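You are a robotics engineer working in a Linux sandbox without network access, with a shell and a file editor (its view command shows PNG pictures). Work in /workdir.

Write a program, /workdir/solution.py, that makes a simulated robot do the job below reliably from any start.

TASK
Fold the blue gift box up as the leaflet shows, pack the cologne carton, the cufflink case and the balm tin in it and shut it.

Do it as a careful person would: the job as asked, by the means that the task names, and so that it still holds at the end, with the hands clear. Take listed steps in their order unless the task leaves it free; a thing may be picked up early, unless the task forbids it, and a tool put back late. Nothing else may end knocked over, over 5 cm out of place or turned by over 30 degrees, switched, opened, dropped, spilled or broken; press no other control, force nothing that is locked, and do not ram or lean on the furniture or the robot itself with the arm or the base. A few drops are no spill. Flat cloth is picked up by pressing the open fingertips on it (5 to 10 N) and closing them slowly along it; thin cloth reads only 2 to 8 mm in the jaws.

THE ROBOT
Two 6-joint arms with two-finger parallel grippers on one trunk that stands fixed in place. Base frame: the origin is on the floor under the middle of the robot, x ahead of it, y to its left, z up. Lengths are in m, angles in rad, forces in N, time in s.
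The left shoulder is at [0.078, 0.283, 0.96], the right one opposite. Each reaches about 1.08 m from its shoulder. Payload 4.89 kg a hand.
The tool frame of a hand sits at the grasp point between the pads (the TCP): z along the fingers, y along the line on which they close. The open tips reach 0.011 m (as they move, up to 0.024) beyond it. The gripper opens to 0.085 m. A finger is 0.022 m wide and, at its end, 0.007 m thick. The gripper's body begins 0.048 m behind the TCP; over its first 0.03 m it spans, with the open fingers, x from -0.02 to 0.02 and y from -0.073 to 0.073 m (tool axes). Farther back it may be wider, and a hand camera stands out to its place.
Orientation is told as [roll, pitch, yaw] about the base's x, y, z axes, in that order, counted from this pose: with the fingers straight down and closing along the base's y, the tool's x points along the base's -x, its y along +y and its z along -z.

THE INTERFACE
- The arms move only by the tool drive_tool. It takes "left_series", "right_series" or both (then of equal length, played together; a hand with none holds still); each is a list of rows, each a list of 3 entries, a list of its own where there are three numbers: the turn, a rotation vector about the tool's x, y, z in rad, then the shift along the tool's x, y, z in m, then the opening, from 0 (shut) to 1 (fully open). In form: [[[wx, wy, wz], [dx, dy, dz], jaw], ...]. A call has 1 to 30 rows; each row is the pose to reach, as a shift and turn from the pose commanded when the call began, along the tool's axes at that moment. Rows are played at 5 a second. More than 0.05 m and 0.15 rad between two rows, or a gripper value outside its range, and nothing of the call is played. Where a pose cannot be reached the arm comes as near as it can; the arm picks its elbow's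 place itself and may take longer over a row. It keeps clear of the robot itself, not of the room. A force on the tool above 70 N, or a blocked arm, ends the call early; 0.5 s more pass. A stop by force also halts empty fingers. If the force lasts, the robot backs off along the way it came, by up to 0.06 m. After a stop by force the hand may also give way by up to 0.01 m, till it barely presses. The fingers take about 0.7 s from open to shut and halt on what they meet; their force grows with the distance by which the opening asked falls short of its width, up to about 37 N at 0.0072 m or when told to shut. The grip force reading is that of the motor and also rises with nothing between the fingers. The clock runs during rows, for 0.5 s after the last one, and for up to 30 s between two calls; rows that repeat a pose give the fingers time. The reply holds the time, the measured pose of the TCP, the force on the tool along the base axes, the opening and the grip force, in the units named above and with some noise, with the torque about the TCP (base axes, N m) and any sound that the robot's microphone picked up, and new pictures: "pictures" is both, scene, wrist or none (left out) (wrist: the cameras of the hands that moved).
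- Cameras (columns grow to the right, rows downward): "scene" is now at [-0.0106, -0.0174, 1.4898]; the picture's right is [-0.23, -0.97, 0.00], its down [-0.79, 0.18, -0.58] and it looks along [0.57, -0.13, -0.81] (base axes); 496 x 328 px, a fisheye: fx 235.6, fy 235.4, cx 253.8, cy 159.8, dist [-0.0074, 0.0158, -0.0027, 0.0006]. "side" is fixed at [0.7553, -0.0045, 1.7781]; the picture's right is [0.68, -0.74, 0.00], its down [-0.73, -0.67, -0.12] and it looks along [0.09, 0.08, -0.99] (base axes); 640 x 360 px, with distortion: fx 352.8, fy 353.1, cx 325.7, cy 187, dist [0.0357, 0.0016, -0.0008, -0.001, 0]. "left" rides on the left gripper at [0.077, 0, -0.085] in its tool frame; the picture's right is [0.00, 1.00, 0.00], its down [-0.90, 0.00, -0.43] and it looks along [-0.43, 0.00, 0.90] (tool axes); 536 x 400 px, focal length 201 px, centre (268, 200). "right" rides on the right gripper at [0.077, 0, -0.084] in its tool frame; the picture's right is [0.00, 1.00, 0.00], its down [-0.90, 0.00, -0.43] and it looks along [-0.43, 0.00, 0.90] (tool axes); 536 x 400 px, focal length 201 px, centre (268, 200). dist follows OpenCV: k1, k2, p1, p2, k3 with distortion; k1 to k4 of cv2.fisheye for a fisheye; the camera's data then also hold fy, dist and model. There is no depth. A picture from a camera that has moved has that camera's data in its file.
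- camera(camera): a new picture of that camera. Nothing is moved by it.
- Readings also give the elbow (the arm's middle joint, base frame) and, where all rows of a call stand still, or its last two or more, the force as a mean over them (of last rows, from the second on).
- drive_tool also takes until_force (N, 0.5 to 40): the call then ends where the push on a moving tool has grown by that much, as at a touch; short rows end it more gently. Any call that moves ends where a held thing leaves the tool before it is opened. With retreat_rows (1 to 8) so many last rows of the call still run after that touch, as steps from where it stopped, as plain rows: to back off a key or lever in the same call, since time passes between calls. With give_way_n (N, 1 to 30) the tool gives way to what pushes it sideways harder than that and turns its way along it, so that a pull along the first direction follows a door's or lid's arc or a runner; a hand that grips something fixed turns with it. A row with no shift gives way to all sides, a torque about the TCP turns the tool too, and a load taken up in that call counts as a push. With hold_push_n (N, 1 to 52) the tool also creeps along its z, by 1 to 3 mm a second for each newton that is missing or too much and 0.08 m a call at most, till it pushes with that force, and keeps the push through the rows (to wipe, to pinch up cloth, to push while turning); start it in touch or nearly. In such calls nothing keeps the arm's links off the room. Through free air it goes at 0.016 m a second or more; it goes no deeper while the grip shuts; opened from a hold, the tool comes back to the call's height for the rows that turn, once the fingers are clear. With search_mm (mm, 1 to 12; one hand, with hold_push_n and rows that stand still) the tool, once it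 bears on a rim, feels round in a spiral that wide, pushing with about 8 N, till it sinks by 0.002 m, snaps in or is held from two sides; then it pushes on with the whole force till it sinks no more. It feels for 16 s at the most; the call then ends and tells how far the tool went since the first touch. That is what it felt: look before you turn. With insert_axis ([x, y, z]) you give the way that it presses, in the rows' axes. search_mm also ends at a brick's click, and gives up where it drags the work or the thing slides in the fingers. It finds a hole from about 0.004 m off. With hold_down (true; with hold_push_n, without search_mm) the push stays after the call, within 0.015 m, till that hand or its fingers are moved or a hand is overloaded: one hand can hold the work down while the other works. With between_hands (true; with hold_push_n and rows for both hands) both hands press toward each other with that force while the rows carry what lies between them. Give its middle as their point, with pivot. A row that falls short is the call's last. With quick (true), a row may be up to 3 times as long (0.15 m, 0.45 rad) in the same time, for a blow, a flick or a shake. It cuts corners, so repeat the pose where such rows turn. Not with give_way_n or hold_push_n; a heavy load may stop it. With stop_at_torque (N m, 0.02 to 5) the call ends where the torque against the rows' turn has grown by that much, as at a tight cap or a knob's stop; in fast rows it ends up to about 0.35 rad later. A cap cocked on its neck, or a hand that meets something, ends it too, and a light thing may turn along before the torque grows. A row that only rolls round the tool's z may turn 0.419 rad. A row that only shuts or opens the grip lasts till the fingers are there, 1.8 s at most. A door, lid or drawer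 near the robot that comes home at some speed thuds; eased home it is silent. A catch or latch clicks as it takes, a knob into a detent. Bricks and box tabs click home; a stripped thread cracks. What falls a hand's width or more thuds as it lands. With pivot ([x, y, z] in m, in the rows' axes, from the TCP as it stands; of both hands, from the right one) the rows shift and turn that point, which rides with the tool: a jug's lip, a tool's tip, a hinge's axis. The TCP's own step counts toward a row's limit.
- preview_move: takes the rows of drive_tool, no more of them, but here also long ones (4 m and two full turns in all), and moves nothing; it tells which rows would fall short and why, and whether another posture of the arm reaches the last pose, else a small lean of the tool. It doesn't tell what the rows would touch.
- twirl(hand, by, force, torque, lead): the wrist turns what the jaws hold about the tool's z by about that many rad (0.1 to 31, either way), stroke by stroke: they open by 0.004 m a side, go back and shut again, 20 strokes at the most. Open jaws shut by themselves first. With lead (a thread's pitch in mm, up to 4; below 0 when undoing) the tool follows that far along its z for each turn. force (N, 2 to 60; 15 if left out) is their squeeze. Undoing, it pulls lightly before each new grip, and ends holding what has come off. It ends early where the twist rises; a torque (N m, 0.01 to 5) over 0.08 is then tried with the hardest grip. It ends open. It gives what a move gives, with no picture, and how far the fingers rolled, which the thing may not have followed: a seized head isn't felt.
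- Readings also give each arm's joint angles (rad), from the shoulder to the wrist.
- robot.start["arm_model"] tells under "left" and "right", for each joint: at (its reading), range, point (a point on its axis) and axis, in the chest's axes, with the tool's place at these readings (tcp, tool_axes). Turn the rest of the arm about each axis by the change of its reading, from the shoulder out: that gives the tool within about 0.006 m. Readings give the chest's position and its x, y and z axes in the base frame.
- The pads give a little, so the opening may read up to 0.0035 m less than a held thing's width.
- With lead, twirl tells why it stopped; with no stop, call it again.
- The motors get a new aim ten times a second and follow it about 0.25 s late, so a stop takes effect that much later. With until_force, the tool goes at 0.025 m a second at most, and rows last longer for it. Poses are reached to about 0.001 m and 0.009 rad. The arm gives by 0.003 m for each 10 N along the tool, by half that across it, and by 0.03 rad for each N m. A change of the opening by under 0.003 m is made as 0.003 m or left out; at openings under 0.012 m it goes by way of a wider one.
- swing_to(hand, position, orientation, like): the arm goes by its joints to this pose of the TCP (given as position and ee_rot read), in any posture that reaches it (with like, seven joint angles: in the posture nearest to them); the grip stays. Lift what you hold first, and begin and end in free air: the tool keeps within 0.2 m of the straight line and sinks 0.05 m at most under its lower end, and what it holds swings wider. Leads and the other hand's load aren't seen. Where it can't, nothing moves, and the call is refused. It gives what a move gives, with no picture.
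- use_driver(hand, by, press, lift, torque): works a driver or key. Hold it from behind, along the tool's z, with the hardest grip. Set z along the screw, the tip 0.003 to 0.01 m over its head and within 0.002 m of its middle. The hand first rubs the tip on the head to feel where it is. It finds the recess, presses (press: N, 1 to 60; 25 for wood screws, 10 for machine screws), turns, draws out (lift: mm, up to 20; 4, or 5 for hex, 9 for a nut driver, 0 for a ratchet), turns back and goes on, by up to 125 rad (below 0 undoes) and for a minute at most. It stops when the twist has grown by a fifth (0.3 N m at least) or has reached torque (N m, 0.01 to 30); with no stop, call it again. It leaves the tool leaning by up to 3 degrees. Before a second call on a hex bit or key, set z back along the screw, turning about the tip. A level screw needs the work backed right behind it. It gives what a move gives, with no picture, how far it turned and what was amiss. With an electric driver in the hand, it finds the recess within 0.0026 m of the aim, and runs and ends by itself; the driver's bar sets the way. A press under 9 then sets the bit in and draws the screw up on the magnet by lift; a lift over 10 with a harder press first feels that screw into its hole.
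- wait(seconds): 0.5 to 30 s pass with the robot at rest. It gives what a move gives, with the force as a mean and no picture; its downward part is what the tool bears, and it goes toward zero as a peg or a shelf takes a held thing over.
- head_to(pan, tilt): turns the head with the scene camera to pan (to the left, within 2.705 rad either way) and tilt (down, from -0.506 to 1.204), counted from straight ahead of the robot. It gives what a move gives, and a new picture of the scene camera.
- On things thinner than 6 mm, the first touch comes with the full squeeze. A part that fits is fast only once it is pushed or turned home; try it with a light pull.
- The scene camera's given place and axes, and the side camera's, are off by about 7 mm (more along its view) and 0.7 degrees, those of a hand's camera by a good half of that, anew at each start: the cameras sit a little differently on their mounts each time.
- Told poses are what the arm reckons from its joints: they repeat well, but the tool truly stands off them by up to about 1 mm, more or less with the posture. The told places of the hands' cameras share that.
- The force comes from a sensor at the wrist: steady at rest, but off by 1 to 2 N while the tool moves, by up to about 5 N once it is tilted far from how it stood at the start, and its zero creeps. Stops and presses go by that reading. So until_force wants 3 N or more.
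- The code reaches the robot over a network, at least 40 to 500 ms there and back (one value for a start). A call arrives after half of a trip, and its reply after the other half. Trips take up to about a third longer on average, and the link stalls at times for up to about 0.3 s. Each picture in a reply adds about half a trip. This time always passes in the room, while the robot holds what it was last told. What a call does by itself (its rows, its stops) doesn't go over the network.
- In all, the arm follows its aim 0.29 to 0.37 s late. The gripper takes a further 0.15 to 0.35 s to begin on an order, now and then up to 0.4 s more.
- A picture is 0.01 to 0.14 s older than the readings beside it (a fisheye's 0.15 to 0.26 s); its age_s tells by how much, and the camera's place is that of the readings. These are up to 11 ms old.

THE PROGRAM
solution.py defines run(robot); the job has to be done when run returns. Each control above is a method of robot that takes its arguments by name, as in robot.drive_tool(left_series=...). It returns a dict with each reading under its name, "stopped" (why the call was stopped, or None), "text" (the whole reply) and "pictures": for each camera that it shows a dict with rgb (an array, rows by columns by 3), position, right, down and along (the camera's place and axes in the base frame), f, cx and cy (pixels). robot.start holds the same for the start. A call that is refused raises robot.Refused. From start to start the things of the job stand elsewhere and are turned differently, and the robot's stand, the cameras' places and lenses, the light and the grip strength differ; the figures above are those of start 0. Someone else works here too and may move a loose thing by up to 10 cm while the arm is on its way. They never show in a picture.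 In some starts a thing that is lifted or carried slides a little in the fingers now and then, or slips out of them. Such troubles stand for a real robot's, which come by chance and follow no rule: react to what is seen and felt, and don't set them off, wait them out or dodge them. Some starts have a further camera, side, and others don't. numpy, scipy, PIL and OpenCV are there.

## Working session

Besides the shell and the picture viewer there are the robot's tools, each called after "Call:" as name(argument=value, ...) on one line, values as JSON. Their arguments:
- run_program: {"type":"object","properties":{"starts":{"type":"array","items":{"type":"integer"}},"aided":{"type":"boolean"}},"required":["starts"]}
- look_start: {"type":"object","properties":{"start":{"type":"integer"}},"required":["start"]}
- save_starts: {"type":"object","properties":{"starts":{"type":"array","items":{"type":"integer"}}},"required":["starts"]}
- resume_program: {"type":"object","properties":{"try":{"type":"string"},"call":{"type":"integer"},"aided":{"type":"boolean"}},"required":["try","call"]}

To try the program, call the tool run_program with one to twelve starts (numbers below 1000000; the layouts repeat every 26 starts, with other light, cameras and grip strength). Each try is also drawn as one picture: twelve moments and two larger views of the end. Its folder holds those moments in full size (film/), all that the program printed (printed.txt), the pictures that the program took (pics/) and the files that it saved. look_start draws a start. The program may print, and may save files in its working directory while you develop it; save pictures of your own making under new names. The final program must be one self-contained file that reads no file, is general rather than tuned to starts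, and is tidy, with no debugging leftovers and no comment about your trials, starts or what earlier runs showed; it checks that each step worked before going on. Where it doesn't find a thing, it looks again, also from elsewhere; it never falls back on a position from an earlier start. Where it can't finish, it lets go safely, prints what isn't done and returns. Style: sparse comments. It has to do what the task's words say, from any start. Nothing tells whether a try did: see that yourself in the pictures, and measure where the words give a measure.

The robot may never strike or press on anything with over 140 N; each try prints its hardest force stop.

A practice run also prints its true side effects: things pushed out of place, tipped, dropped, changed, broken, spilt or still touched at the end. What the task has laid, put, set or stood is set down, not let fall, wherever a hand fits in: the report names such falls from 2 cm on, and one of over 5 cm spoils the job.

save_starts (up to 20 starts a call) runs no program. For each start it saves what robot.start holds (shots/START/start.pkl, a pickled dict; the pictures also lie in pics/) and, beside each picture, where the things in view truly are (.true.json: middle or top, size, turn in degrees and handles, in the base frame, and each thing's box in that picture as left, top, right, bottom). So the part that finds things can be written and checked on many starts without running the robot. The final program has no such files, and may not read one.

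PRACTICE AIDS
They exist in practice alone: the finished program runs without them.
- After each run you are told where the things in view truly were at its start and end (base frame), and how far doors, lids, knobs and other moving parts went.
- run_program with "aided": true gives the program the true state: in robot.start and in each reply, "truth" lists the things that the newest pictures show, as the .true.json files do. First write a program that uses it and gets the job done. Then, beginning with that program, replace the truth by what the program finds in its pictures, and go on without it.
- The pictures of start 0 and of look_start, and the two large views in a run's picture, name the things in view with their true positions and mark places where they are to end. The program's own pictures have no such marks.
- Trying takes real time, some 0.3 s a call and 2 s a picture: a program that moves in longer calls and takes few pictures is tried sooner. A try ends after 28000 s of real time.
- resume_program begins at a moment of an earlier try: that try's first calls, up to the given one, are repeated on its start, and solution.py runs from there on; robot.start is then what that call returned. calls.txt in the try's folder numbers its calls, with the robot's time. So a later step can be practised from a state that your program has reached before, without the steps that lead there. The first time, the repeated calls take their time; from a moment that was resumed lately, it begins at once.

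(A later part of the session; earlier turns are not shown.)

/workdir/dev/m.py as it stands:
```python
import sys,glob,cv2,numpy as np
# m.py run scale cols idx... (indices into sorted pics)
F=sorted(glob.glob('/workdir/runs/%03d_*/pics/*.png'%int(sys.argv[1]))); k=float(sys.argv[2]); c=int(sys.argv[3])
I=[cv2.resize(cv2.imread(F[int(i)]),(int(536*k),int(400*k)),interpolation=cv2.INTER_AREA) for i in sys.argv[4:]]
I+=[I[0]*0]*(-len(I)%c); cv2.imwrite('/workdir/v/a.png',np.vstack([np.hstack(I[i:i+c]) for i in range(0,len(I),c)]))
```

```bash
cd /workdir && cat src/d_plan.py
```

```text
# The ways of doing each step, in the box's frame: y runs from the front wall to the lid.
FRONT, REAR = 'front', 'rear'
FACE = .011
HOVER = .1


def hands_for(place):
    return {FRONT: RIGHT, REAR: LEFT} if np.cos(place[3]) > 0 else {FRONT: LEFT, REAR: RIGHT}


def in_room(place, poses):
    """Poses of the box's frame in the base frame, with the cameras kept toward the robot."""
    poses = np.array(poses, float)
    if np.cos(place[3]) <= 0:
        poses[..., 5] = np.pi - poses[..., 5]
    poses = poses_at(place, poses)
    poses[..., 5] = wrap(poses[..., 5])
    return poses


def raised(at, height):
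    return np.r_[at[:2], max(at[2], height), at[3:]]


def pinning(x, y, lean, height=CARD):
    return pose([x, y, height + .007 * abs(sin(lean))], (0, lean))


class Way:
    """One hand works along a path while the other holds still; later they may stand in further pairs of poses."""
    hover = HOVER

    def __init__(self, worker, path, holder=None, later=()):
        self.worker, self.helper = worker, FRONT if worker == REAR else REAR
        self.path, self.holder = np.array(path), holder
        self.stands = [(at, holder) for at in (*path, raised(path[0], self.hover))] + list(later)

    def margins(self, places, obstacles):
        """For each place of the box, the least room that the arms have."""
        margins = np.empty(len(places))
        for chosen in (np.cos(places[:, 3]) > 0, np.cos(places[:, 3]) <= 0):
            if not chosen.any():
                continue
            hands = hands_for(places[chosen][0])
            path, holder = zip(*self.stands)
            arm = Arm(hands[self.worker], np.vstack([in_room(place, path) for place in places[chosen]]))
            room = [arm.slack + .01, arm.gap_to_things(obstacles)]
            if self.holder is not None:
                other = Arm(hands[self.helper], np.vstack([in_room(place, holder) for place in places[chosen]]))
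                room += [other.slack + .01, other.gap_to_things(obstacles), arm.gap_to_arm(other) + .025]
            margins[chosen] = np.min(room, 0).reshape(-1, len(path)).min(1)
        return margins


class Fold(Way):
    """The flat of the fingers lifts a panel by its edge, then pushes it over."""
    SPREAD, HEAD_START = .016, .005

    def __init__(self, worker, holder, hinge, inward, length, push, top, enough, heading=0, aside=0., lean=0, hover=HOVER):
        self.length, self.push, self.top, self.enough = length, push, top, enough
        self.hinge, self.inward = np.r_[hinge, HINGE], np.asarray(inward, float)
        self.heading, self.aside, self.lean, self.hover = heading, aside, lean, hover
        self.lift = 44 if length < .06 else 38
        self.start = self.on_edge(0, length + .009)
        super().__init__(worker, [self.start, self.under(45), self.under(70), self.beyond(top)], holder,
                         [(raised(self.leaving(top), hover), holder)])

    def rocked(self, at, inward, side, roll, swing):
        """Rolled onto the fingertip on that side, and swung so that the other fingertip leads."""
        along, span = side * np.cross(EZ, inward), self.SPREAD + .014
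        tilt = roll * self.HEAD_START / span
        rise = span / 2 * (EZ * np.sin(tilt) + along * (1 - np.cos(tilt)))
        return at + np.r_[rise, along[:2] * tilt, side * swing * rad(5), 0]

    def on_edge(self, angle, radius):
        tip = self.hinge - self.inward * (radius * cos(angle) + FACE) + EZ * (radius * sin(angle) - HINGE)
        return pose(tip, heading=self.heading)

    def under(self, angle):
        at = self.on_edge(angle, self.length - .001)
        at[2] = max(.002, at[2] - (.008 + .07 * self.length) * np.interp(angle, [20, 80], [1.5, .9]))
        return at

    def beyond(self, angle):
        if self.length > .06:
            return self.under(angle)
        at = shifted(self.on_edge(angle, self.length - .012),
                     (EZ * (1 - cos(angle)) - self.inward * sin(angle)) * HINGE + EY * self.aside)
        at[4] = rad(self.lean)
        return at

    def leaving(self, top):
        return shifted(self.beyond(.4 * top), -self.inward * .02)


def side_ways(s):
    return [Fold(FRONT, pinning(-s * .015, 0, lean), (s * SIDE_X, 0), -s * EX, .053, 12, 166, 88,
                 aside=-.04, lean=-10) for lean in (35, 45)]


def front_ways():
    return [Fold(FRONT, pinning(0, .025, lean), (0, -WALL_Y), EY, .111, 9, 90, 33, 90) for lean in (35, 45)]


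def back_ways():
    return [Fold(FRONT, pinning(0, .1, 40), (0, WALL_Y), EY, .1295, 9, 92, 33, 90)]


def wing_ways(s):
    fold = (s * WING_X, .192), -s * EX, .0448, 13, 160, 90
    return [Fold(REAR, pinning(-s * .03, .17, -22), *fold, aside=.005, lean=20, hover=.15),
            Fold(FRONT, pinning(-s * .03, .195, 35), *fold, aside=-.005, lean=-20, hover=.15)]


def flap_ways():
    return [Fold(REAR, pinning(0, .16, -22), (0, FLAP_Y), -EY, .0446, 15, 100, 48, heading, lean=10, hover=.15)
            for heading in (-90, 90)]


class Sweep(Way):
    """The shut fingers swing an ear round the end of its side wall."""
    top, enough = 160, 78

    def __init__(self, worker, holder, s, end):
        self.s, self.end = s, end
        super().__init__(worker, [self.at(angle) for angle in (-25, 45, 90, 125, self.top)], holder)

    def at(self, angle, side=88):
        along = self.end * EY * cos(angle) - self.s * EX * sin(angle)
        out = self.end * EY * sin(angle) + self.s * EX * cos(angle)
        height = np.interp(angle, [90, 130], [.02, .011])
        hinge = np.array([self.s * (SIDE_X + .04 * cos(max(side, 85))), self.end * EAR_Y, height])
        return pose(hinge + .042 * along + HINGE * out + np.clip(3 * out, -1, 1) * [FACE, .007, 0])


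def ear_ways(s, end):
    if end < 0:
        return [Sweep(FRONT, pinning(0, .05, lean), s, end) for lean in (35, 45)]
    return [Sweep(REAR, pinning(0, -.054, -lean, .0562), s, end) for lean in (20, 30)]


class Roll(Way):
    """The rear finger rolls the inner wall over and the jaws pinch the double wall; the other hand presses it home."""
    OPENING, LEAN = .048, 30
    hover = .12

    def __init__(self, s):
        self.x = s * .042
        self.rise = [self.rear_tip(-.069 - .097 * cos(a), .097 * sin(a)) for a in range(40, 91, 10)]
        self.over = [self.rear_tip(-WALL_Y + .0405 * sin(a), .0547 + .0405 * cos(a) - .002 * sin(a))
                     for a in range(10, 91, 10)]
        self.curled = [shifted(self.over[5], [0, -back, back / 8]) for back in (.055, .03, 0)]
        self.down = [self.rear_tip(-.0235, z, lean) for z, lean in ((.04, self.LEAN), (.028, 20), (.016, 0))]
        self.shut = [shifted(self.pinch(opening), EY * (opening / 4 - .003)) for opening in (.04, .032, .024, .016)]
        self.press = pose([-s * .061, -.059, .063], (-s * 40, 5))
        self.across = [pinning(self.x, .025, 35, .07), pose([-s * .061, .01, .08], (-s * 40, 20)),
                       shifted(self.press, EZ * .01)]
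        super().__init__(FRONT, [self.rear_tip(-.173, .06), self.rise[-1], self.over[4], self.down[-1]],
                         pinning(self.x, .025, 35), [(self.pinch(), at) for at in self.across])

    def rear_tip(self, y, z, lean=LEAN):
        half = self.OPENING / 2 + .0035
        return pose([self.x, y - half * cos(lean), z - half * sin(lean)], (0, -lean), opening=self.OPENING)

    def pinch(self, opening=0., height=.016):
        return pose([self.x, -EAR_Y, height], opening=opening)


def astride(tilt, opening=.051):
    """The open jaws over the front wall of the tilted tray."""
    return pose([0, WALL_Y - .125 * cos(tilt) + .0465 * sin(tilt), .125 * sin(tilt) + .0545 * cos(tilt) - .0185],
                opening=opening)


class Shut(Way):
    """The rear hand brings the lid over; the front hand backs the box, then steers the flap inside."""
    hover = .19

    def __init__(self):
        self.stop = self.corner(-.0655, .05, 35)
        self.guide = [self.corner(y, z, 10) for y, z in
                      ((-.1, .078), (-.08, .078), (-.074, .072), (-.066, .067), (-.058, .063), (-.05, .061))]
        self.clear = self.corner(-.15, .1, 10)
        super().__init__(REAR, [self.behind(44), self.behind(90), *map(self.on_lid, (0, 30, 59))], self.stop,
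                         [(self.on_lid(75), self.guide[-1]), (self.on_lid(92), self.clear)])

    @staticmethod
    def corner(y, z, lean):
        return pose([0, y - FACE * cos(lean), z - FACE * sin(lean)], (0, -lean), 90)

    @staticmethod
    def behind(angle):
        return pose([0, WALL_Y + .172 * cos(angle) + FACE + HINGE, .172 * sin(angle) - .018], heading=-90)

    @staticmethod
    def on_lid(angle, radius=.06):
        lean = np.interp(angle, [0, 10, 75, 90], [18, 10, 10, -3])
        return pose([0, .0635 - radius * sin(angle) + FACE * cos(lean), .0547 + radius * cos(angle) - FACE * sin(lean)],
                    (0, lean), -90)


LOOKOUTS = {FRONT: pose([.04, -.12, .21]), REAR: pose([.04, .15, .21])}
STEPS = {
    **{('side', s): side_ways(s) for s in (-1, 1)}, **{('ear', s, -1): ear_ways(s, -1) for s in (-1, 1)},
    'front': front_ways(), 'inner': [Roll(1), Roll(-1)], **{('ear', s, 1): ear_ways(s, 1) for s in (-1, 1)},
    'base': back_ways(), **{('wing', s): wing_ways(s) for s in (-1, 1)}, 'flap': flap_ways(),
    'tray': [Way(FRONT, [astride(46), astride(0)])], 'lid': [Shut()]}


def at_places(places, points):
    return turned(np.asarray(points)[:, :2], places[:, 3:]) + places[:, None, :2]


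class Layout:
    """Where the box and the gifts can lie so that the arms have room for what is still to do."""
    SUPPORTS = np.array(rectangle(-SIDE_X, SIDE_X, -WALL_Y, WALL_Y) + [(-.03, .19), (.03, .19)])
    MIDDLE = np.array([[0, .05]])

    def __init__(self, table, leaflet, box):
        self.table, self.box = table, box
        self.obstacles = cKDTree(leaflet.cloud())
        self.leaflet = cKDTree(leaflet.cloud()[:, :2])

    def footprint(self, steps):
        """What the box and the working fingers cover, in the box's frame."""
        points = [self.box.cloud(np.zeros(4), spacing=.005)[:, :2]]
        for way in (STEPS[name][0] for name in steps):
            tips = way.path[way.path[:, 2] < .035, :2]
            points += [tips + corner for corner in rectangle(-.013, .013, -.013, .013)]
        return np.unique(np.round(np.vstack(points) / .002), axis=0) * .002

    def gaps(self, gift, places, footprint):
        outline = turned(gift.cloud()[:, :2] - places[:, None, :2], -places[:, 3:])
        return cKDTree(footprint).query(outline, distance_upper_bound=.02)[0].min(1).clip(max=.02)

    def swept(self, gift, route):
        gaps = self.gaps(gift, route, self.footprint([]))
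        return gaps.min() < min(.012, max(.003, gaps[0] - .002))

    def clearance(self, places, footprint):
        outline = footprint[cv2.convexHull(footprint.astype(np.float32), returnPoints=False)[:, 0]]
        outline = np.vstack([outline, (outline + np.roll(outline, 1, 0)) / 2])
        return self.leaflet.query(at_places(places, outline), distance_upper_bound=.1)[0].min(1)

    def margins(self, places, steps, least=-.01):
        margins = np.minimum(self.table.depth(at_places(places, self.SUPPORTS)).min(1) - .005, .03)
        left = margins > least
        margins[left] = np.minimum(margins[left], self.clearance(places[left], self.footprint(steps)) - .005)
        for ways in [STEPS[name] for name in steps] + [[Way(role, [at])] for role, at in LOOKOUTS.items()]:
            left = margins > least
            if left.any():
                best = np.max([way.margins(places[left], self.obstacles) for way in ways], 0)
                margins[left] = np.minimum(margins[left], best)
        return margins

    def best_place(self, steps, gifts):
        here, footprint = self.box.place, self.footprint(steps)
        place, least = here, -.01
        for half, cell, turns in ((.33, .03, np.arange(-180, 180, 12)), (.03, .01, np.arange(-8, 9, 4))):
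            spots = grid_about(place, half, cell).reshape(-1, 3)
            places = np.vstack([np.c_[spots, np.full(len(spots), place[3] + turn)] for turn in rad(turns)] + [here])
            places = places[self.table.depth(at_places(places, self.SUPPORTS)).min(1) > .01]
            places = places[self.clearance(places, footprint) > .005]
            if not len(places):
                raise Trouble('there is no room on the table to fold the box')
            travel = np.linalg.norm((at_places(places, self.MIDDLE) - at_places(here[None], self.MIDDLE))[:, 0], axis=1)
            cost = .015 * travel + .005 * abs(wrap(places[:, 3] - here[3])) + .002 * (travel > 1e-6)
            for gift in gifts:
                cost += (self.gaps(gift, places, footprint) < .012) * (.02 if out_of_reach(gift.place)[0] else .003)
            scores = np.full(len(places), -1.)
            for batch in np.array_split(cost.argsort(), len(places) // 100 + 1):
                least = max(least, scores.max() + cost[batch[0]])
                if least < .03:
                    scores[batch] = self.margins(places[batch], steps, least) - cost[batch]
            place, least = places[scores.argmax()], -.01
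        return place

    def route(self, goal, gifts):
        """Places through which the box can slide to the goal, bowed out where it has to be."""
        here, footprint = self.box.place, self.footprint([])
        share = np.linspace(0, 1, 25)[:, None]
        yaws = here[3] + share * wrap(goal[3] - here[3])
        start, end = at_places(np.array([here, goal]), self.MIDDLE)[:, 0]
        routes = []
        for bow in [np.zeros(2), *(turned([size, 0], way) for size in (.03, .06, .1) for way in rad(range(0, 360, 45)))]:
            middles = start + (end - start) * share + 4 * share * (1 - share) * bow
            places = np.c_[middles - turned(self.MIDDLE, yaws[:, 0]), np.full(len(share), here[2]), yaws]
            clearance = self.clearance(places, footprint)
            if clearance.min() > min(.025, clearance[[0, -1]].min() - .001) and self.table.depth(middles).min() > .05:
                swept = sum(self.swept(gift, places) * (5 if out_of_reach(gift.place)[0] else 1) for gift in gifts)
                routes.append((swept + 8 * np.linalg.norm(bow), places))
        if not routes:
            raise Trouble('the box cannot be slid to where there is room to fold it')
        return min(routes, key=lambda each: each[0])[1]

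    def free_spots(self, gift, taken, hands, farthest):
        """Spots where the gift can wait clear of the taken points; near ones in easy reach come first."""
        spots = grid_about(np.r_[gift.place[:2], self.box.place[2]], .45, .015).reshape(-1, 3)
        size = np.hypot(gift.length, 0 if gift.round else gift.width) / 2
        depth, beyond = self.table.depth(spots), out_of_reach(spots, hands)
        way = np.linalg.norm(spots - gift.place[:3], axis=1)
        gap = np.minimum(cKDTree(taken).query(spots[:, :2])[0], self.leaflet.query(spots[:, :2])[0] - .05) - size
        cost = way - 3 * gap.clip(max=.04) - 3 * depth.clip(max=.08) + 4 * beyond + .2 * (beyond > 0)
        fine = (depth > size + .015) & (gap > .012) & (beyond <= farthest) & (way > .02)
        return spots[fine][cost[fine].argsort()]


def out_of_reach(spots, hands=HANDS):
    """By how much these spots on the table lie beyond the easy reach of a hand that points straight down."""
    spots = np.atleast_2d(spots)
    poses = np.c_[spots[:, :3], np.zeros((len(spots), 4))]
    return np.min([.015 - Arm(hand, poses).slack for hand in hands], 0).clip(0)
```

```bash
cd /workdir && cat src/e_job.py src/g_run.py src/z_dev.py src/m.py
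```

```text
class Worker:
    """Knows the table and what is on it, looks at it and gets the hands about."""

    def __init__(self, robot):
        self.robot, self.rig = robot, Rig(robot)
        self.cameras = {name: Camera() for name in ('scene', *HANDS)}
        self.box, self.leaflet = Box(), Leaflet()
        self.gifts = [Gift('cologne carton', 'cream', (.088, .032, .023), paint=(0, 1, .5)),
                      Gift('balm tin', 'green', (.049, .049, .02), round_=True),
                      Gift('cufflink case', 'red', (.05, .04, .022))]
        self.table = self.layout = None

    @property
    def level(self):
        return self.box.place[2]

    def here(self, poses):
        return in_room(self.box.place, poses)

    def view(self, camera):
        view = View(self.cameras[camera], self.robot.camera(camera=camera)['pictures'][camera], self.rig.pose)
        if self.layout:
            view.hide_behind(self.leaflet)
        return view

    def head_view(self, pan, tilt=.82):
        self.rig.note(self.robot.head_to(pan=float(pan), tilt=tilt))
        return self.view('scene')

    def clutter(self, without=None):
        return np.vstack([thing.cloud() for thing in (self.box, *self.gifts)
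                          if thing is not without and thing.place is not None])

    def aside(self, hand):
        return pose([.38, .58 * OUTWARD[hand], self.level + .36])

    @staticmethod
    def rise(hand, at, height):
        """Poses straight up from this one, drawn in toward the shoulder where the reach ends."""
        rows = np.linspace(at, raised(at, height), int(max(0, height - at[2]) / .03) + 2)
        slack = Arm(hand, rows).slack
        rows[:, :2] += 1.3 * (min(.004, slack[0]) - slack).clip(0)[:, None] * unit(shoulder_of(hand)[:2] - at[:2])
        return rows

    def way_to(self, hand, target, least):
        here, clutter = self.rig.pose[hand], cKDTree(self.clutter())
        for margin, height, shift in itertools.product((.008, .001), self.level + np.arange(least, .42, .03),
                                                       (0, EY * OUTWARD[hand] * .12, -EX * .12)):
            up, down = self.rise(hand, here, height), self.rise(hand, target, height)[::-1]
            across = steps_through([up[-1], shifted((up[-1] + down[0]) / 2, shift), down[0]])
            rows = np.vstack([up, up[-1], across, down, target])
            room = self.rig.room(hand, rows)
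            if (room.min() > min(margin, room[0] - .002, room[-1] - .002) and room[-1] > -.003
                    and Arm(hand, across).gap_to_things(clutter).min() > .015):
                return np.insert(rows[1:-1], -1, rows[-3:].mean(0), 0)
        return None

    def travel(self, hand, target, least=.06):
        """Up, across and down; the other hand makes way if it has to."""
        self.rig.settle(hand)
        way = self.way_to(hand, target, least)
        if way is None and not np.allclose(self.rig.pose[OTHER[hand]], self.aside(OTHER[hand]), atol=.02):
            way_aside = self.way_to(OTHER[hand], self.aside(OTHER[hand]), .06)
            if way_aside is not None:
                self.rig.must(OTHER[hand], *way_aside)
            way = self.way_to(hand, target, least)
        if way is None:
            raise Trouble(f'the {hand} arm finds no free way')
        self.rig.must(hand, *way)

    def both_to(self, targets):
        """First the hand that the other one hinders less."""
        order = sorted(targets, key=lambda hand: self.way_to(hand, targets[hand], .06) is None)
        for hand in order + order:
            if not np.allclose(self.rig.pose[hand], targets[hand], atol=.003):
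                self.travel(hand, targets[hand])
        if not all(np.allclose(self.rig.pose[hand], targets[hand], atol=.003) for hand in order):
            raise Trouble("the arms are in each other's way")

    def viewpoint(self, hand, spot, distance, heading=0, floor=0., opening=0.):
        """A pose from which this hand's camera has the spot in view, leaning no more than it must."""
        toward = unit(shoulder_of(hand)[:2] - spot[:2])
        for lean in range(0, 55, 5):
            at = pose(spot[:3], toward * lean, heading, opening)
            axes = tool_axes(at)
            at[:3] -= axes[:, 2] * (distance - .109) + axes[:, 0] * (.077 - .15 * distance)
            at = raised(at, self.level + floor)
            arm = Arm(hand, at)
            if arm.slack[0] > .015 and arm.gap_to_things(self.rig.obstacles)[0] > .025 and (
                    arm.gap_to_things(cKDTree(self.clutter()))[0] > .02 and arm.gap_to_table(self.level)[0] > .03):
                return at
        return None

    def overview(self, back=0.):
        """Pictures of the whole work place from high up, two by each hand."""
        views = []
        middle = points_at(self.box.place, [0, .05, 0])
        for hand in HANDS:
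            s = OUTWARD[hand]
            for heading, off in ((0, [-.03, .07 * s, 0]), (-90 * s, [.04, .03 * s, 0])):
                at = self.viewpoint(hand, middle + off - EX * back, .42 + back, heading, floor=.31)
                if at is not None:
                    self.travel(hand, at, .31)
                    views.append(self.view(hand))
            self.travel(hand, self.aside(hand), .31)
        return views

    def draw_back(self):
        """Lets go and lifts the hands as far clear as they have room to."""
        rig = self.rig
        for hand in HANDS:
            rig.pose[hand] = rig.measured(hand)
            if rig.width(hand) > rig.pose[hand][6] + .003:
                rig.play(hand, np.array([shifted(rig.pose[hand], opening=rig.width(hand) + .015)] * 4))
        for hand in HANDS * 2 if self.box.place is not None else ():
            if rig.pose[hand][2] < self.level + .18:
                rows = self.rise(hand, rig.pose[hand], self.level + .19)
                room = rig.room(hand, rows)
                rig.play(hand, rows[1:np.r_[room > min(0, room[0]) - .004, False].argmin()])

    def persist(self, step, *arguments, tries=3, panels=None):
        """Does the step; after trouble it draws back, looks at these panels and begins the step anew."""
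        for left in reversed(range(tries)):
            try:
                return step(*arguments)
            except Trouble:
                if not left:
                    raise
                self.draw_back()
                if panels is not None:
                    self.look_at_box(*panels)

    def survey(self):
        rig, box = self.rig, self.box
        seen = find_blank(box, [View(self.cameras['scene'], self.robot.start['pictures']['scene'], rig.pose)])
        for hand in HANDS:
            rig.must(hand, *self.rise(hand, rig.pose[hand], self.level + .36))
        for hand in HANDS:
            self.travel(hand, self.aside(hand), .36)
        for pan in [np.arctan2(box.place[1] + .08, box.place[0]) if seen else .3, 0, .6, -.6]:
            head = self.head_view(pan)
            if find_blank(box, [head]):
                break
        else:
            raise Trouble('the flat box is not to be seen')
        views = [head]
        for back in (0, .08):
            views += self.overview(back)
            wrist = views[1:]
            for view in wrist:
                view.learn_colours(box.cloud())
            box.place = search(box, wrist[-4:], box.place, .14, box.place[3] + rad(np.arange(-40, 41, 2)), .006)[0]
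            for view in wrist:
                view.learn_colours(box.cloud())
            fit(box, wrist, height=True, reaches=(14, 8))
            if (fit(box, wrist, height=True, cameras=[self.cameras[hand] for hand in HANDS]) > .8
                    and find_leaflet(self.leaflet, views, box.place)):
                break
        else:
            raise Trouble('the flat box and its leaflet cannot be made out')
        for view in views:
            view.hide_behind(self.leaflet)
        self.table = Table(views, box)
        self.layout = Layout(self.table, self.leaflet, box)
        rig.obstacles = self.layout.obstacles
        for gift in self.gifts:
            self.locate(gift, views, box.place, .6)
        self.feel_level()
        if fit(box, wrist, cameras=[self.cameras[hand] for hand in HANDS], reaches=(4, 2)) < .8:
            raise Trouble('the table is not where the pictures showed it')
        fit(box, [head], cameras=[self.cameras['scene']], reaches=(5, 2), still=True)
        for gift in self.gifts:
            if not self.locate(gift, views, box.place, .6):
                self.look_at(gift)
        corners = box.prisms()
        self.look_at_box()
        if abs(box.prisms() - corners).max() > .012:
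            raise Trouble('the flat box does not lie still')

    def feel_level(self):
        """Touches the flat box to learn the height of the table."""
        rig = self.rig
        spots = [pose(points_at(self.box.place, [x, y, .022])) for x in (0, -.06, .06) for y in (0, .09, .18)]
        hand, at = max(itertools.product(HANDS, spots), key=lambda each: min(
            self.own_room(*each), self.table.depth(each[1][:3]) - .02))
        self.travel(hand, at)
        if rig.move(hand, shifted(at, -EZ * .04), pace=.003, until_force=4):
            raise Trouble('there is no table under the box')
        rig.must(hand, shifted(rig.pose[hand], EZ * .002), still=2)
        rig.feel(hand, -EZ, 4, .008)
        self.box.place[2] = rig.measured(hand)[2] - CARD
        rig.must(hand, at)

    def own_room(self, hand, poses):
        arm = Arm(hand, poses)
        return min(arm.slack.min() + .01, arm.gap_to_things(self.rig.obstacles).min())

    def locate(self, gift, views, centre, half):
        """Takes the gift's place from these pictures if they show it well."""
        before, size = gift.place, gift.size
        yaws = rad(np.arange(0, 1 if gift.round else 180, 10))
        place = np.r_[centre[:2], self.level, 0]
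        for reach, cell in ((half, .005), (.025, .003)):
            place, score = search(gift, views, place, reach, yaws, cell, lambda spots: self.table.depth(spots) > -.01)
        tries = []
        if score > .35:
            drop = cast(self.box.prisms(), place[:3] + EZ * .01, -EZ[None])[0][0]
            place[2] += CARD * (drop < .01)
            for lay, turn in gift.lays():
                gift.lay(lay)
                gift.place = place + [0, 0, 0, turn]
                quality = fit(gift, views, reaches=(7, 4, 2))
                tries.append((quality - .1 * (lay != size), lay, gift.place))
        quality, lay, place = max(tries, key=lambda each: each[0], default=(0, size, before))
        gift.lay(lay if quality > .5 else size)
        gift.place = place if quality > .5 else before
        return quality > .5

    def look_at(self, gift):
        """Finds the gift from close by, or failing that from farther off and then from close by."""
        misses = 0 if gift.place is not None else 2
        for _ in range(8):
            expected = gift.place
            if misses % 3 == 2:
                views = self.overview(.02 * (misses - 2))
                views.append(self.head_view(np.arctan2(self.box.place[1], self.box.place[0])))
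                found = self.locate(gift, views, self.box.place, .7)
            else:
                distance, half = ((.2 + .01 * misses, .12), (.33, .3))[misses % 3]
                found = self.locate(gift, self.close_views(expected, distance), expected, half)
                if found and distance < .3 and np.linalg.norm(gift.place[:2] - expected[:2]) < .04:
                    return
            misses += 3 - misses % 3 if found else 1 if gift.place is not None else 3
        raise Trouble(f'the {gift.name} is not to be found')

    def close_views(self, spot, distance):
        options = [(hand, self.viewpoint(hand, spot, distance + more)) for more in (0, .05, .1) for hand in HANDS]
        options = [(hand, at) for hand, at in options if at is not None]
        if not options:
            return []
        hand, at = min(options, key=lambda each: each[1][2] + .2 * np.hypot(*each[1][3:5])
                       + .05 * np.linalg.norm(each[1][:3] - self.rig.pose[each[0]][:3]))
        self.travel(hand, at)
        return [self.view(hand)]

    def look_at_box(self, *panels):
        """Measures the box's place and its creases; those named may stand at any angle."""
        box = self.box
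        for rise in (0, .07, .13):
            hands = hands_for(box.place)
            targets = {hands[role]: self.here(shifted(at, EZ * rise)) for role, at in LOOKOUTS.items()}
            if min(self.own_room(*each) for each in targets.items()) > .005:
                self.both_to(targets)
                views = [self.view(hand) for hand in HANDS]
            else:
                views = self.overview(rise / 2)
            before = box.place.copy(), dict(box.angles)
            for half, turns in ((0, 0), (.15, 40), (.3, 180)):
                box.place, box.angles = before[0].copy(), dict(before[1])
                for _ in range(2 if half else 0):
                    box.place = search(box, views, box.place, half, box.place[3] + rad(np.arange(-turns, turns, 4)), .006)[0]
                fit(box, views, reaches=(10, 4))
                for panel in panels:
                    scan(box, views, panel)
                if fit(box, views, self.loose(panels), reaches=(5, 3, 2)) > .72:
                    for gift in self.gifts:
                        if not self.holds(gift):
                            self.locate(gift, views, gift.place, .13)
                    return
            box.place, box.angles = before
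        raise Trouble('the box cannot be made out')

    def loose(self, panels):
        return [name for name, angle in self.box.angles.items() if angle > 3 or name in panels]

    def holds(self, gift):
        x, y, _ = points_in(self.box.place, gift.place[:3])
        return abs(x) < SIDE_X and abs(y) < WALL_Y and self.box.angles['inner'] > 45


def run(robot):
    job = Job(robot)
    try:
        job.do()
        print('The box is folded, packed and shut.')
    except (Trouble, robot.Refused) as trouble:
        print(f'Not done: {", ".join(job.to_do)} ({trouble}).')
    job.draw_back()


import pickle, time, traceback, functools
np.set_printoptions(precision=1, suppress=True, linewidth=250)
LOG = open('log.txt', 'w')
def say(*a): print(*a, file=LOG, flush=True)
class Spy:
    def __init__(s, robot):
        s.r = robot; s.start = robot.start; s.Refused = robot.Refused; s.n = 0; s.T = {}; s.t = 0; s.fmax = 0
        s.raw = open('raw.txt', 'w')
    def __getattr__(s, name):
        def call(**k):
            out = getattr(s.r, name)(**k); s.n += 1
            T = out.get('truth')
            if T and out.get('pictures'):
                T = T['things'] if isinstance(T, dict) else T
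                s.T.update({t['name'].replace('blue gift box ', ''): dict(t, n=s.n) for t in T})
            if 'time_s' in out:
                s.t = out['time_s']
                extra = [l[:140] for l in out['text'].split('tilt:')[-1].split('\n')[1:] if 'as was asked' not in l and l.strip()]
                if extra and name != 'head_to' and not (k.get('until_force') and 'touch' in str(extra) and len(extra) < 2): say('   !!', s.n, extra)
                f = max(np.linalg.norm(out[h + '_contact_force']) for h in HANDS)
                if f > 40: say('   FORCE', s.n, f)
                P = JOB.box.place
                if P is not None:
                    print(s.n, name[0], ''.join(h[0] for h in HANDS if h + '_series' in k), *[str(x) for h in HANDS for x in (
                        (points_in(P, out[h + '_position'] - Rotation.from_euler('xyz', out[h + '_ee_rot']).as_matrix()[:, 2] * finger_reach(out[h + '_grip_width'])) * 1e3).round(1),
                        np.r_[turned(np.array(out[h + '_contact_force'][:2]), -P[3]), out[h + '_contact_force'][2]], 'w%.1f/%.0f' % (out[h + '_grip_width'] * 1e3, out[h + '_finger_force']))], file=s.raw, flush=True)
            return out
        return call
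def short(k): return k[0] + ''.join('-+'[i > 0] for i in k[1:]) if isinstance(k, tuple) and 0 else (k[0][0] + ''.join('-+'[i > 0] for i in k[1:]) if isinstance(k, tuple) else k[:2])
TN = {('side', -1): 'left side', ('side', 1): 'right side', ('ear', -1, -1): 'left front ear', ('ear', 1, -1): 'right front ear', ('ear', -1, 1): 'left back ear', ('ear', 1, 1): 'right back ear',
      ('wing', -1): 'left lid wing', ('wing', 1): 'right lid wing', 'front': 'front wall', 'top': 'wall top', 'inner': 'inner wall', 'back': 'back wall', 'base': 'back wall', 'lid': 'lid', 'flap': 'lid flap'}
def box_line(j):
    T = {k: t for k, t in SPY.T.items() if t['n'] >= SPY.n - 1}; P = j.box.place; o = '%.3f %.3f %.0f' % (P[0], P[1], np.degrees(P[3]))
    if 'blue gift box' in T:
        b = T['blue gift box']; c = points_in(P, b['centre']) * 1e3; c[1] -= 64 * (1 - cos(b['tilt']))
        o += ' err(%.1f %.1f %.1f)' % (c[0], c[1], wrap(b['yaw'] - np.degrees(P[3]), 360))
    for k, a in j.box.angles.items():
        t = T.get(TN[k], {}).get('now')
        if abs(a) > 2 or (t and abs(t) > 4 and k not in ('base', 'back')): o += ' %s=%.0f' % (short(k), a) + ('/%.0f' % t if t is not None else '')
    return o
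def gift_line(j, g):
    if g.place is None: return g.name[:3] + ' None'
    o = '%s %s' % (g.name[:3], (g.place * [1e3, 1e3, 1e3, 57.3]).round().astype(int)); t = SPY.T.get(g.name)
    if t and t['n'] >= SPY.n - 1: o += ' err(%.1f %.1f %.0f t%d)' % (*((np.array(t['centre'][:2]) - g.place[:2]) * 1e3), 0 if g.round else wrap(t['yaw'] - np.degrees(g.place[3]), 180), t['tilt'])
    return o
def save(j):
    pickle.dump(({k: v for k, v in j.__dict__.items() if k not in ('robot', 'rig')}, j.rig.pose, j.rig.clicks), open('state%03d.pkl' % SPY.n, 'wb'))
def trace(cls, name, after=None, before=None, keep=False):
    f = getattr(cls, name)
    def g(self, *a, **k):
        if keep: save(self)
        if before: say(SPY.n, '%.0fs' % SPY.t, name, before(self, *a))
        r = f(self, *a, **k)
        if after: say(' ', SPY.n, name, after(self, r, *a))
        return r
    setattr(cls, name, g)
VIEWS = []
_view = Worker.view
def view(self, camera):
    v = _view(self, camera); pickle.dump((camera, v.picture, dict(self.rig.pose), self.box.place, dict(self.box.angles), SPY.T), open('view%03d.pkl' % SPY.n, 'wb')); return v
Worker.view = view
_fit = fit; Q = [0]
def fit(*a, **k):
    q = _fit(*a, **k)
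    if a[0].name == 'box': Q[0] = q
    return q
_lab = Worker.look_at_box
trace(Worker, 'survey', lambda j, r: 'z%.4f %s | leaflet %s | %s' % (j.level, box_line(j), j.leaflet.place * [100, 100, 0, 57.3], ' '.join(gift_line(j, g) for g in j.gifts)))
trace(Worker, 'look_at_box', lambda j, r, *a: box_line(j) + ' q%.2f' % Q[0])
trace(Worker, 'look_at', lambda j, r, g, *a: gift_line(j, g))
trace(Mover, 'park', before=lambda j, g, *a: g.name)
trace(Mover, 'drag_gift', before=lambda j, g, *a: g.name)
trace(Mover, 'carry', lambda j, r, *a: r, lambda j, g, h, a, b: '%s %s %.0f>%.0f' % (g.name, h, np.degrees(a[5]), np.degrees(b[5])))
trace(Mover, 'slide_box', before=lambda j, r: r[-1] * [1e3, 1e3, 0, 57.3])
trace(Job, 'fold', before=lambda j, n, t, a: (n, round(t), j.best_way(n)[1]), keep=True)
trace(Job, 'sweep', before=lambda j, n, t: (n, round(t)), keep=True)
for n in ('lock_front', 'lower_tray', 'shut'): trace(Job, n, before=lambda j: '', keep=True)
trace(Job, 'prepare', before=lambda j: '', keep=True)
trace(Job, 'pack', before=lambda j, g: g.name, keep=True)
def peek(tag='', cam=None):
    for c in [cam] if cam else HANDS: SPY.camera(camera=c); SPY.n -= 0
    say('   peek', SPY.n, tag, ' '.join('%s=%.0f' % (''.join(w[0] for w in k.split()), t['now']) for k, t in SPY.T.items() if t['n'] >= SPY.n - 1 and abs(t.get('now', 0)) > 2))
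def rest(j, name):
    S = list(STEPS); j.fold_up(S[S.index(name):]); finish(j)
def finish(j):
    j.persist(j.pack_all, panels=()); j.persist(j.shut, panels=('back', 'lid', 'flap'))
_tinit = Trouble.__init__
def tinit(s, *a):
    _tinit(s, *a); say('  TROUBLE', SPY.n, a, [(f.name, f.lineno) for f in traceback.extract_stack() if f.filename == __file__ and len(f.name) > 2][3:-1] if '__file__' in globals() else [f.name for f in traceback.extract_stack() if len(f.name) > 2][-6:-1])
Trouble.__init__ = tinit
def load(j, path):
    d, j.rig.pose, j.rig.clicks = pickle.loads(path); j.__dict__.update(d); j.rig.obstacles = j.layout.obstacles; j.box.paint = Box().paint
    for g in j.gifts: g.__dict__.setdefault('set_down', True)
def run(robot):
    global SPY, JOB
    import sys, types, __main__
    me = sys.modules.get(Box.__module__)
    if me is None: me = sys.modules[Box.__module__] = types.ModuleType(Box.__module__)
    for c in (Box, Gift, Leaflet, Camera, Table, Layout): setattr(me, c.__name__, c)
    SPY = Spy(robot); JOB = Job(SPY); t = time.time()
    try: main(JOB)
    except Exception as e:
        say('FAILED at', SPY.n, repr(e), [(f.name, f.lineno) for f in traceback.extract_tb(e.__traceback__) if len(f.name) > 2][2:]); print('FAILED', repr(e))
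    say('end', SPY.n, '%.0fs' % SPY.t, 'real %.0f' % (time.time() - t), 'cpu %.0f' % time.process_time())
def main(j):
    j.do()
```

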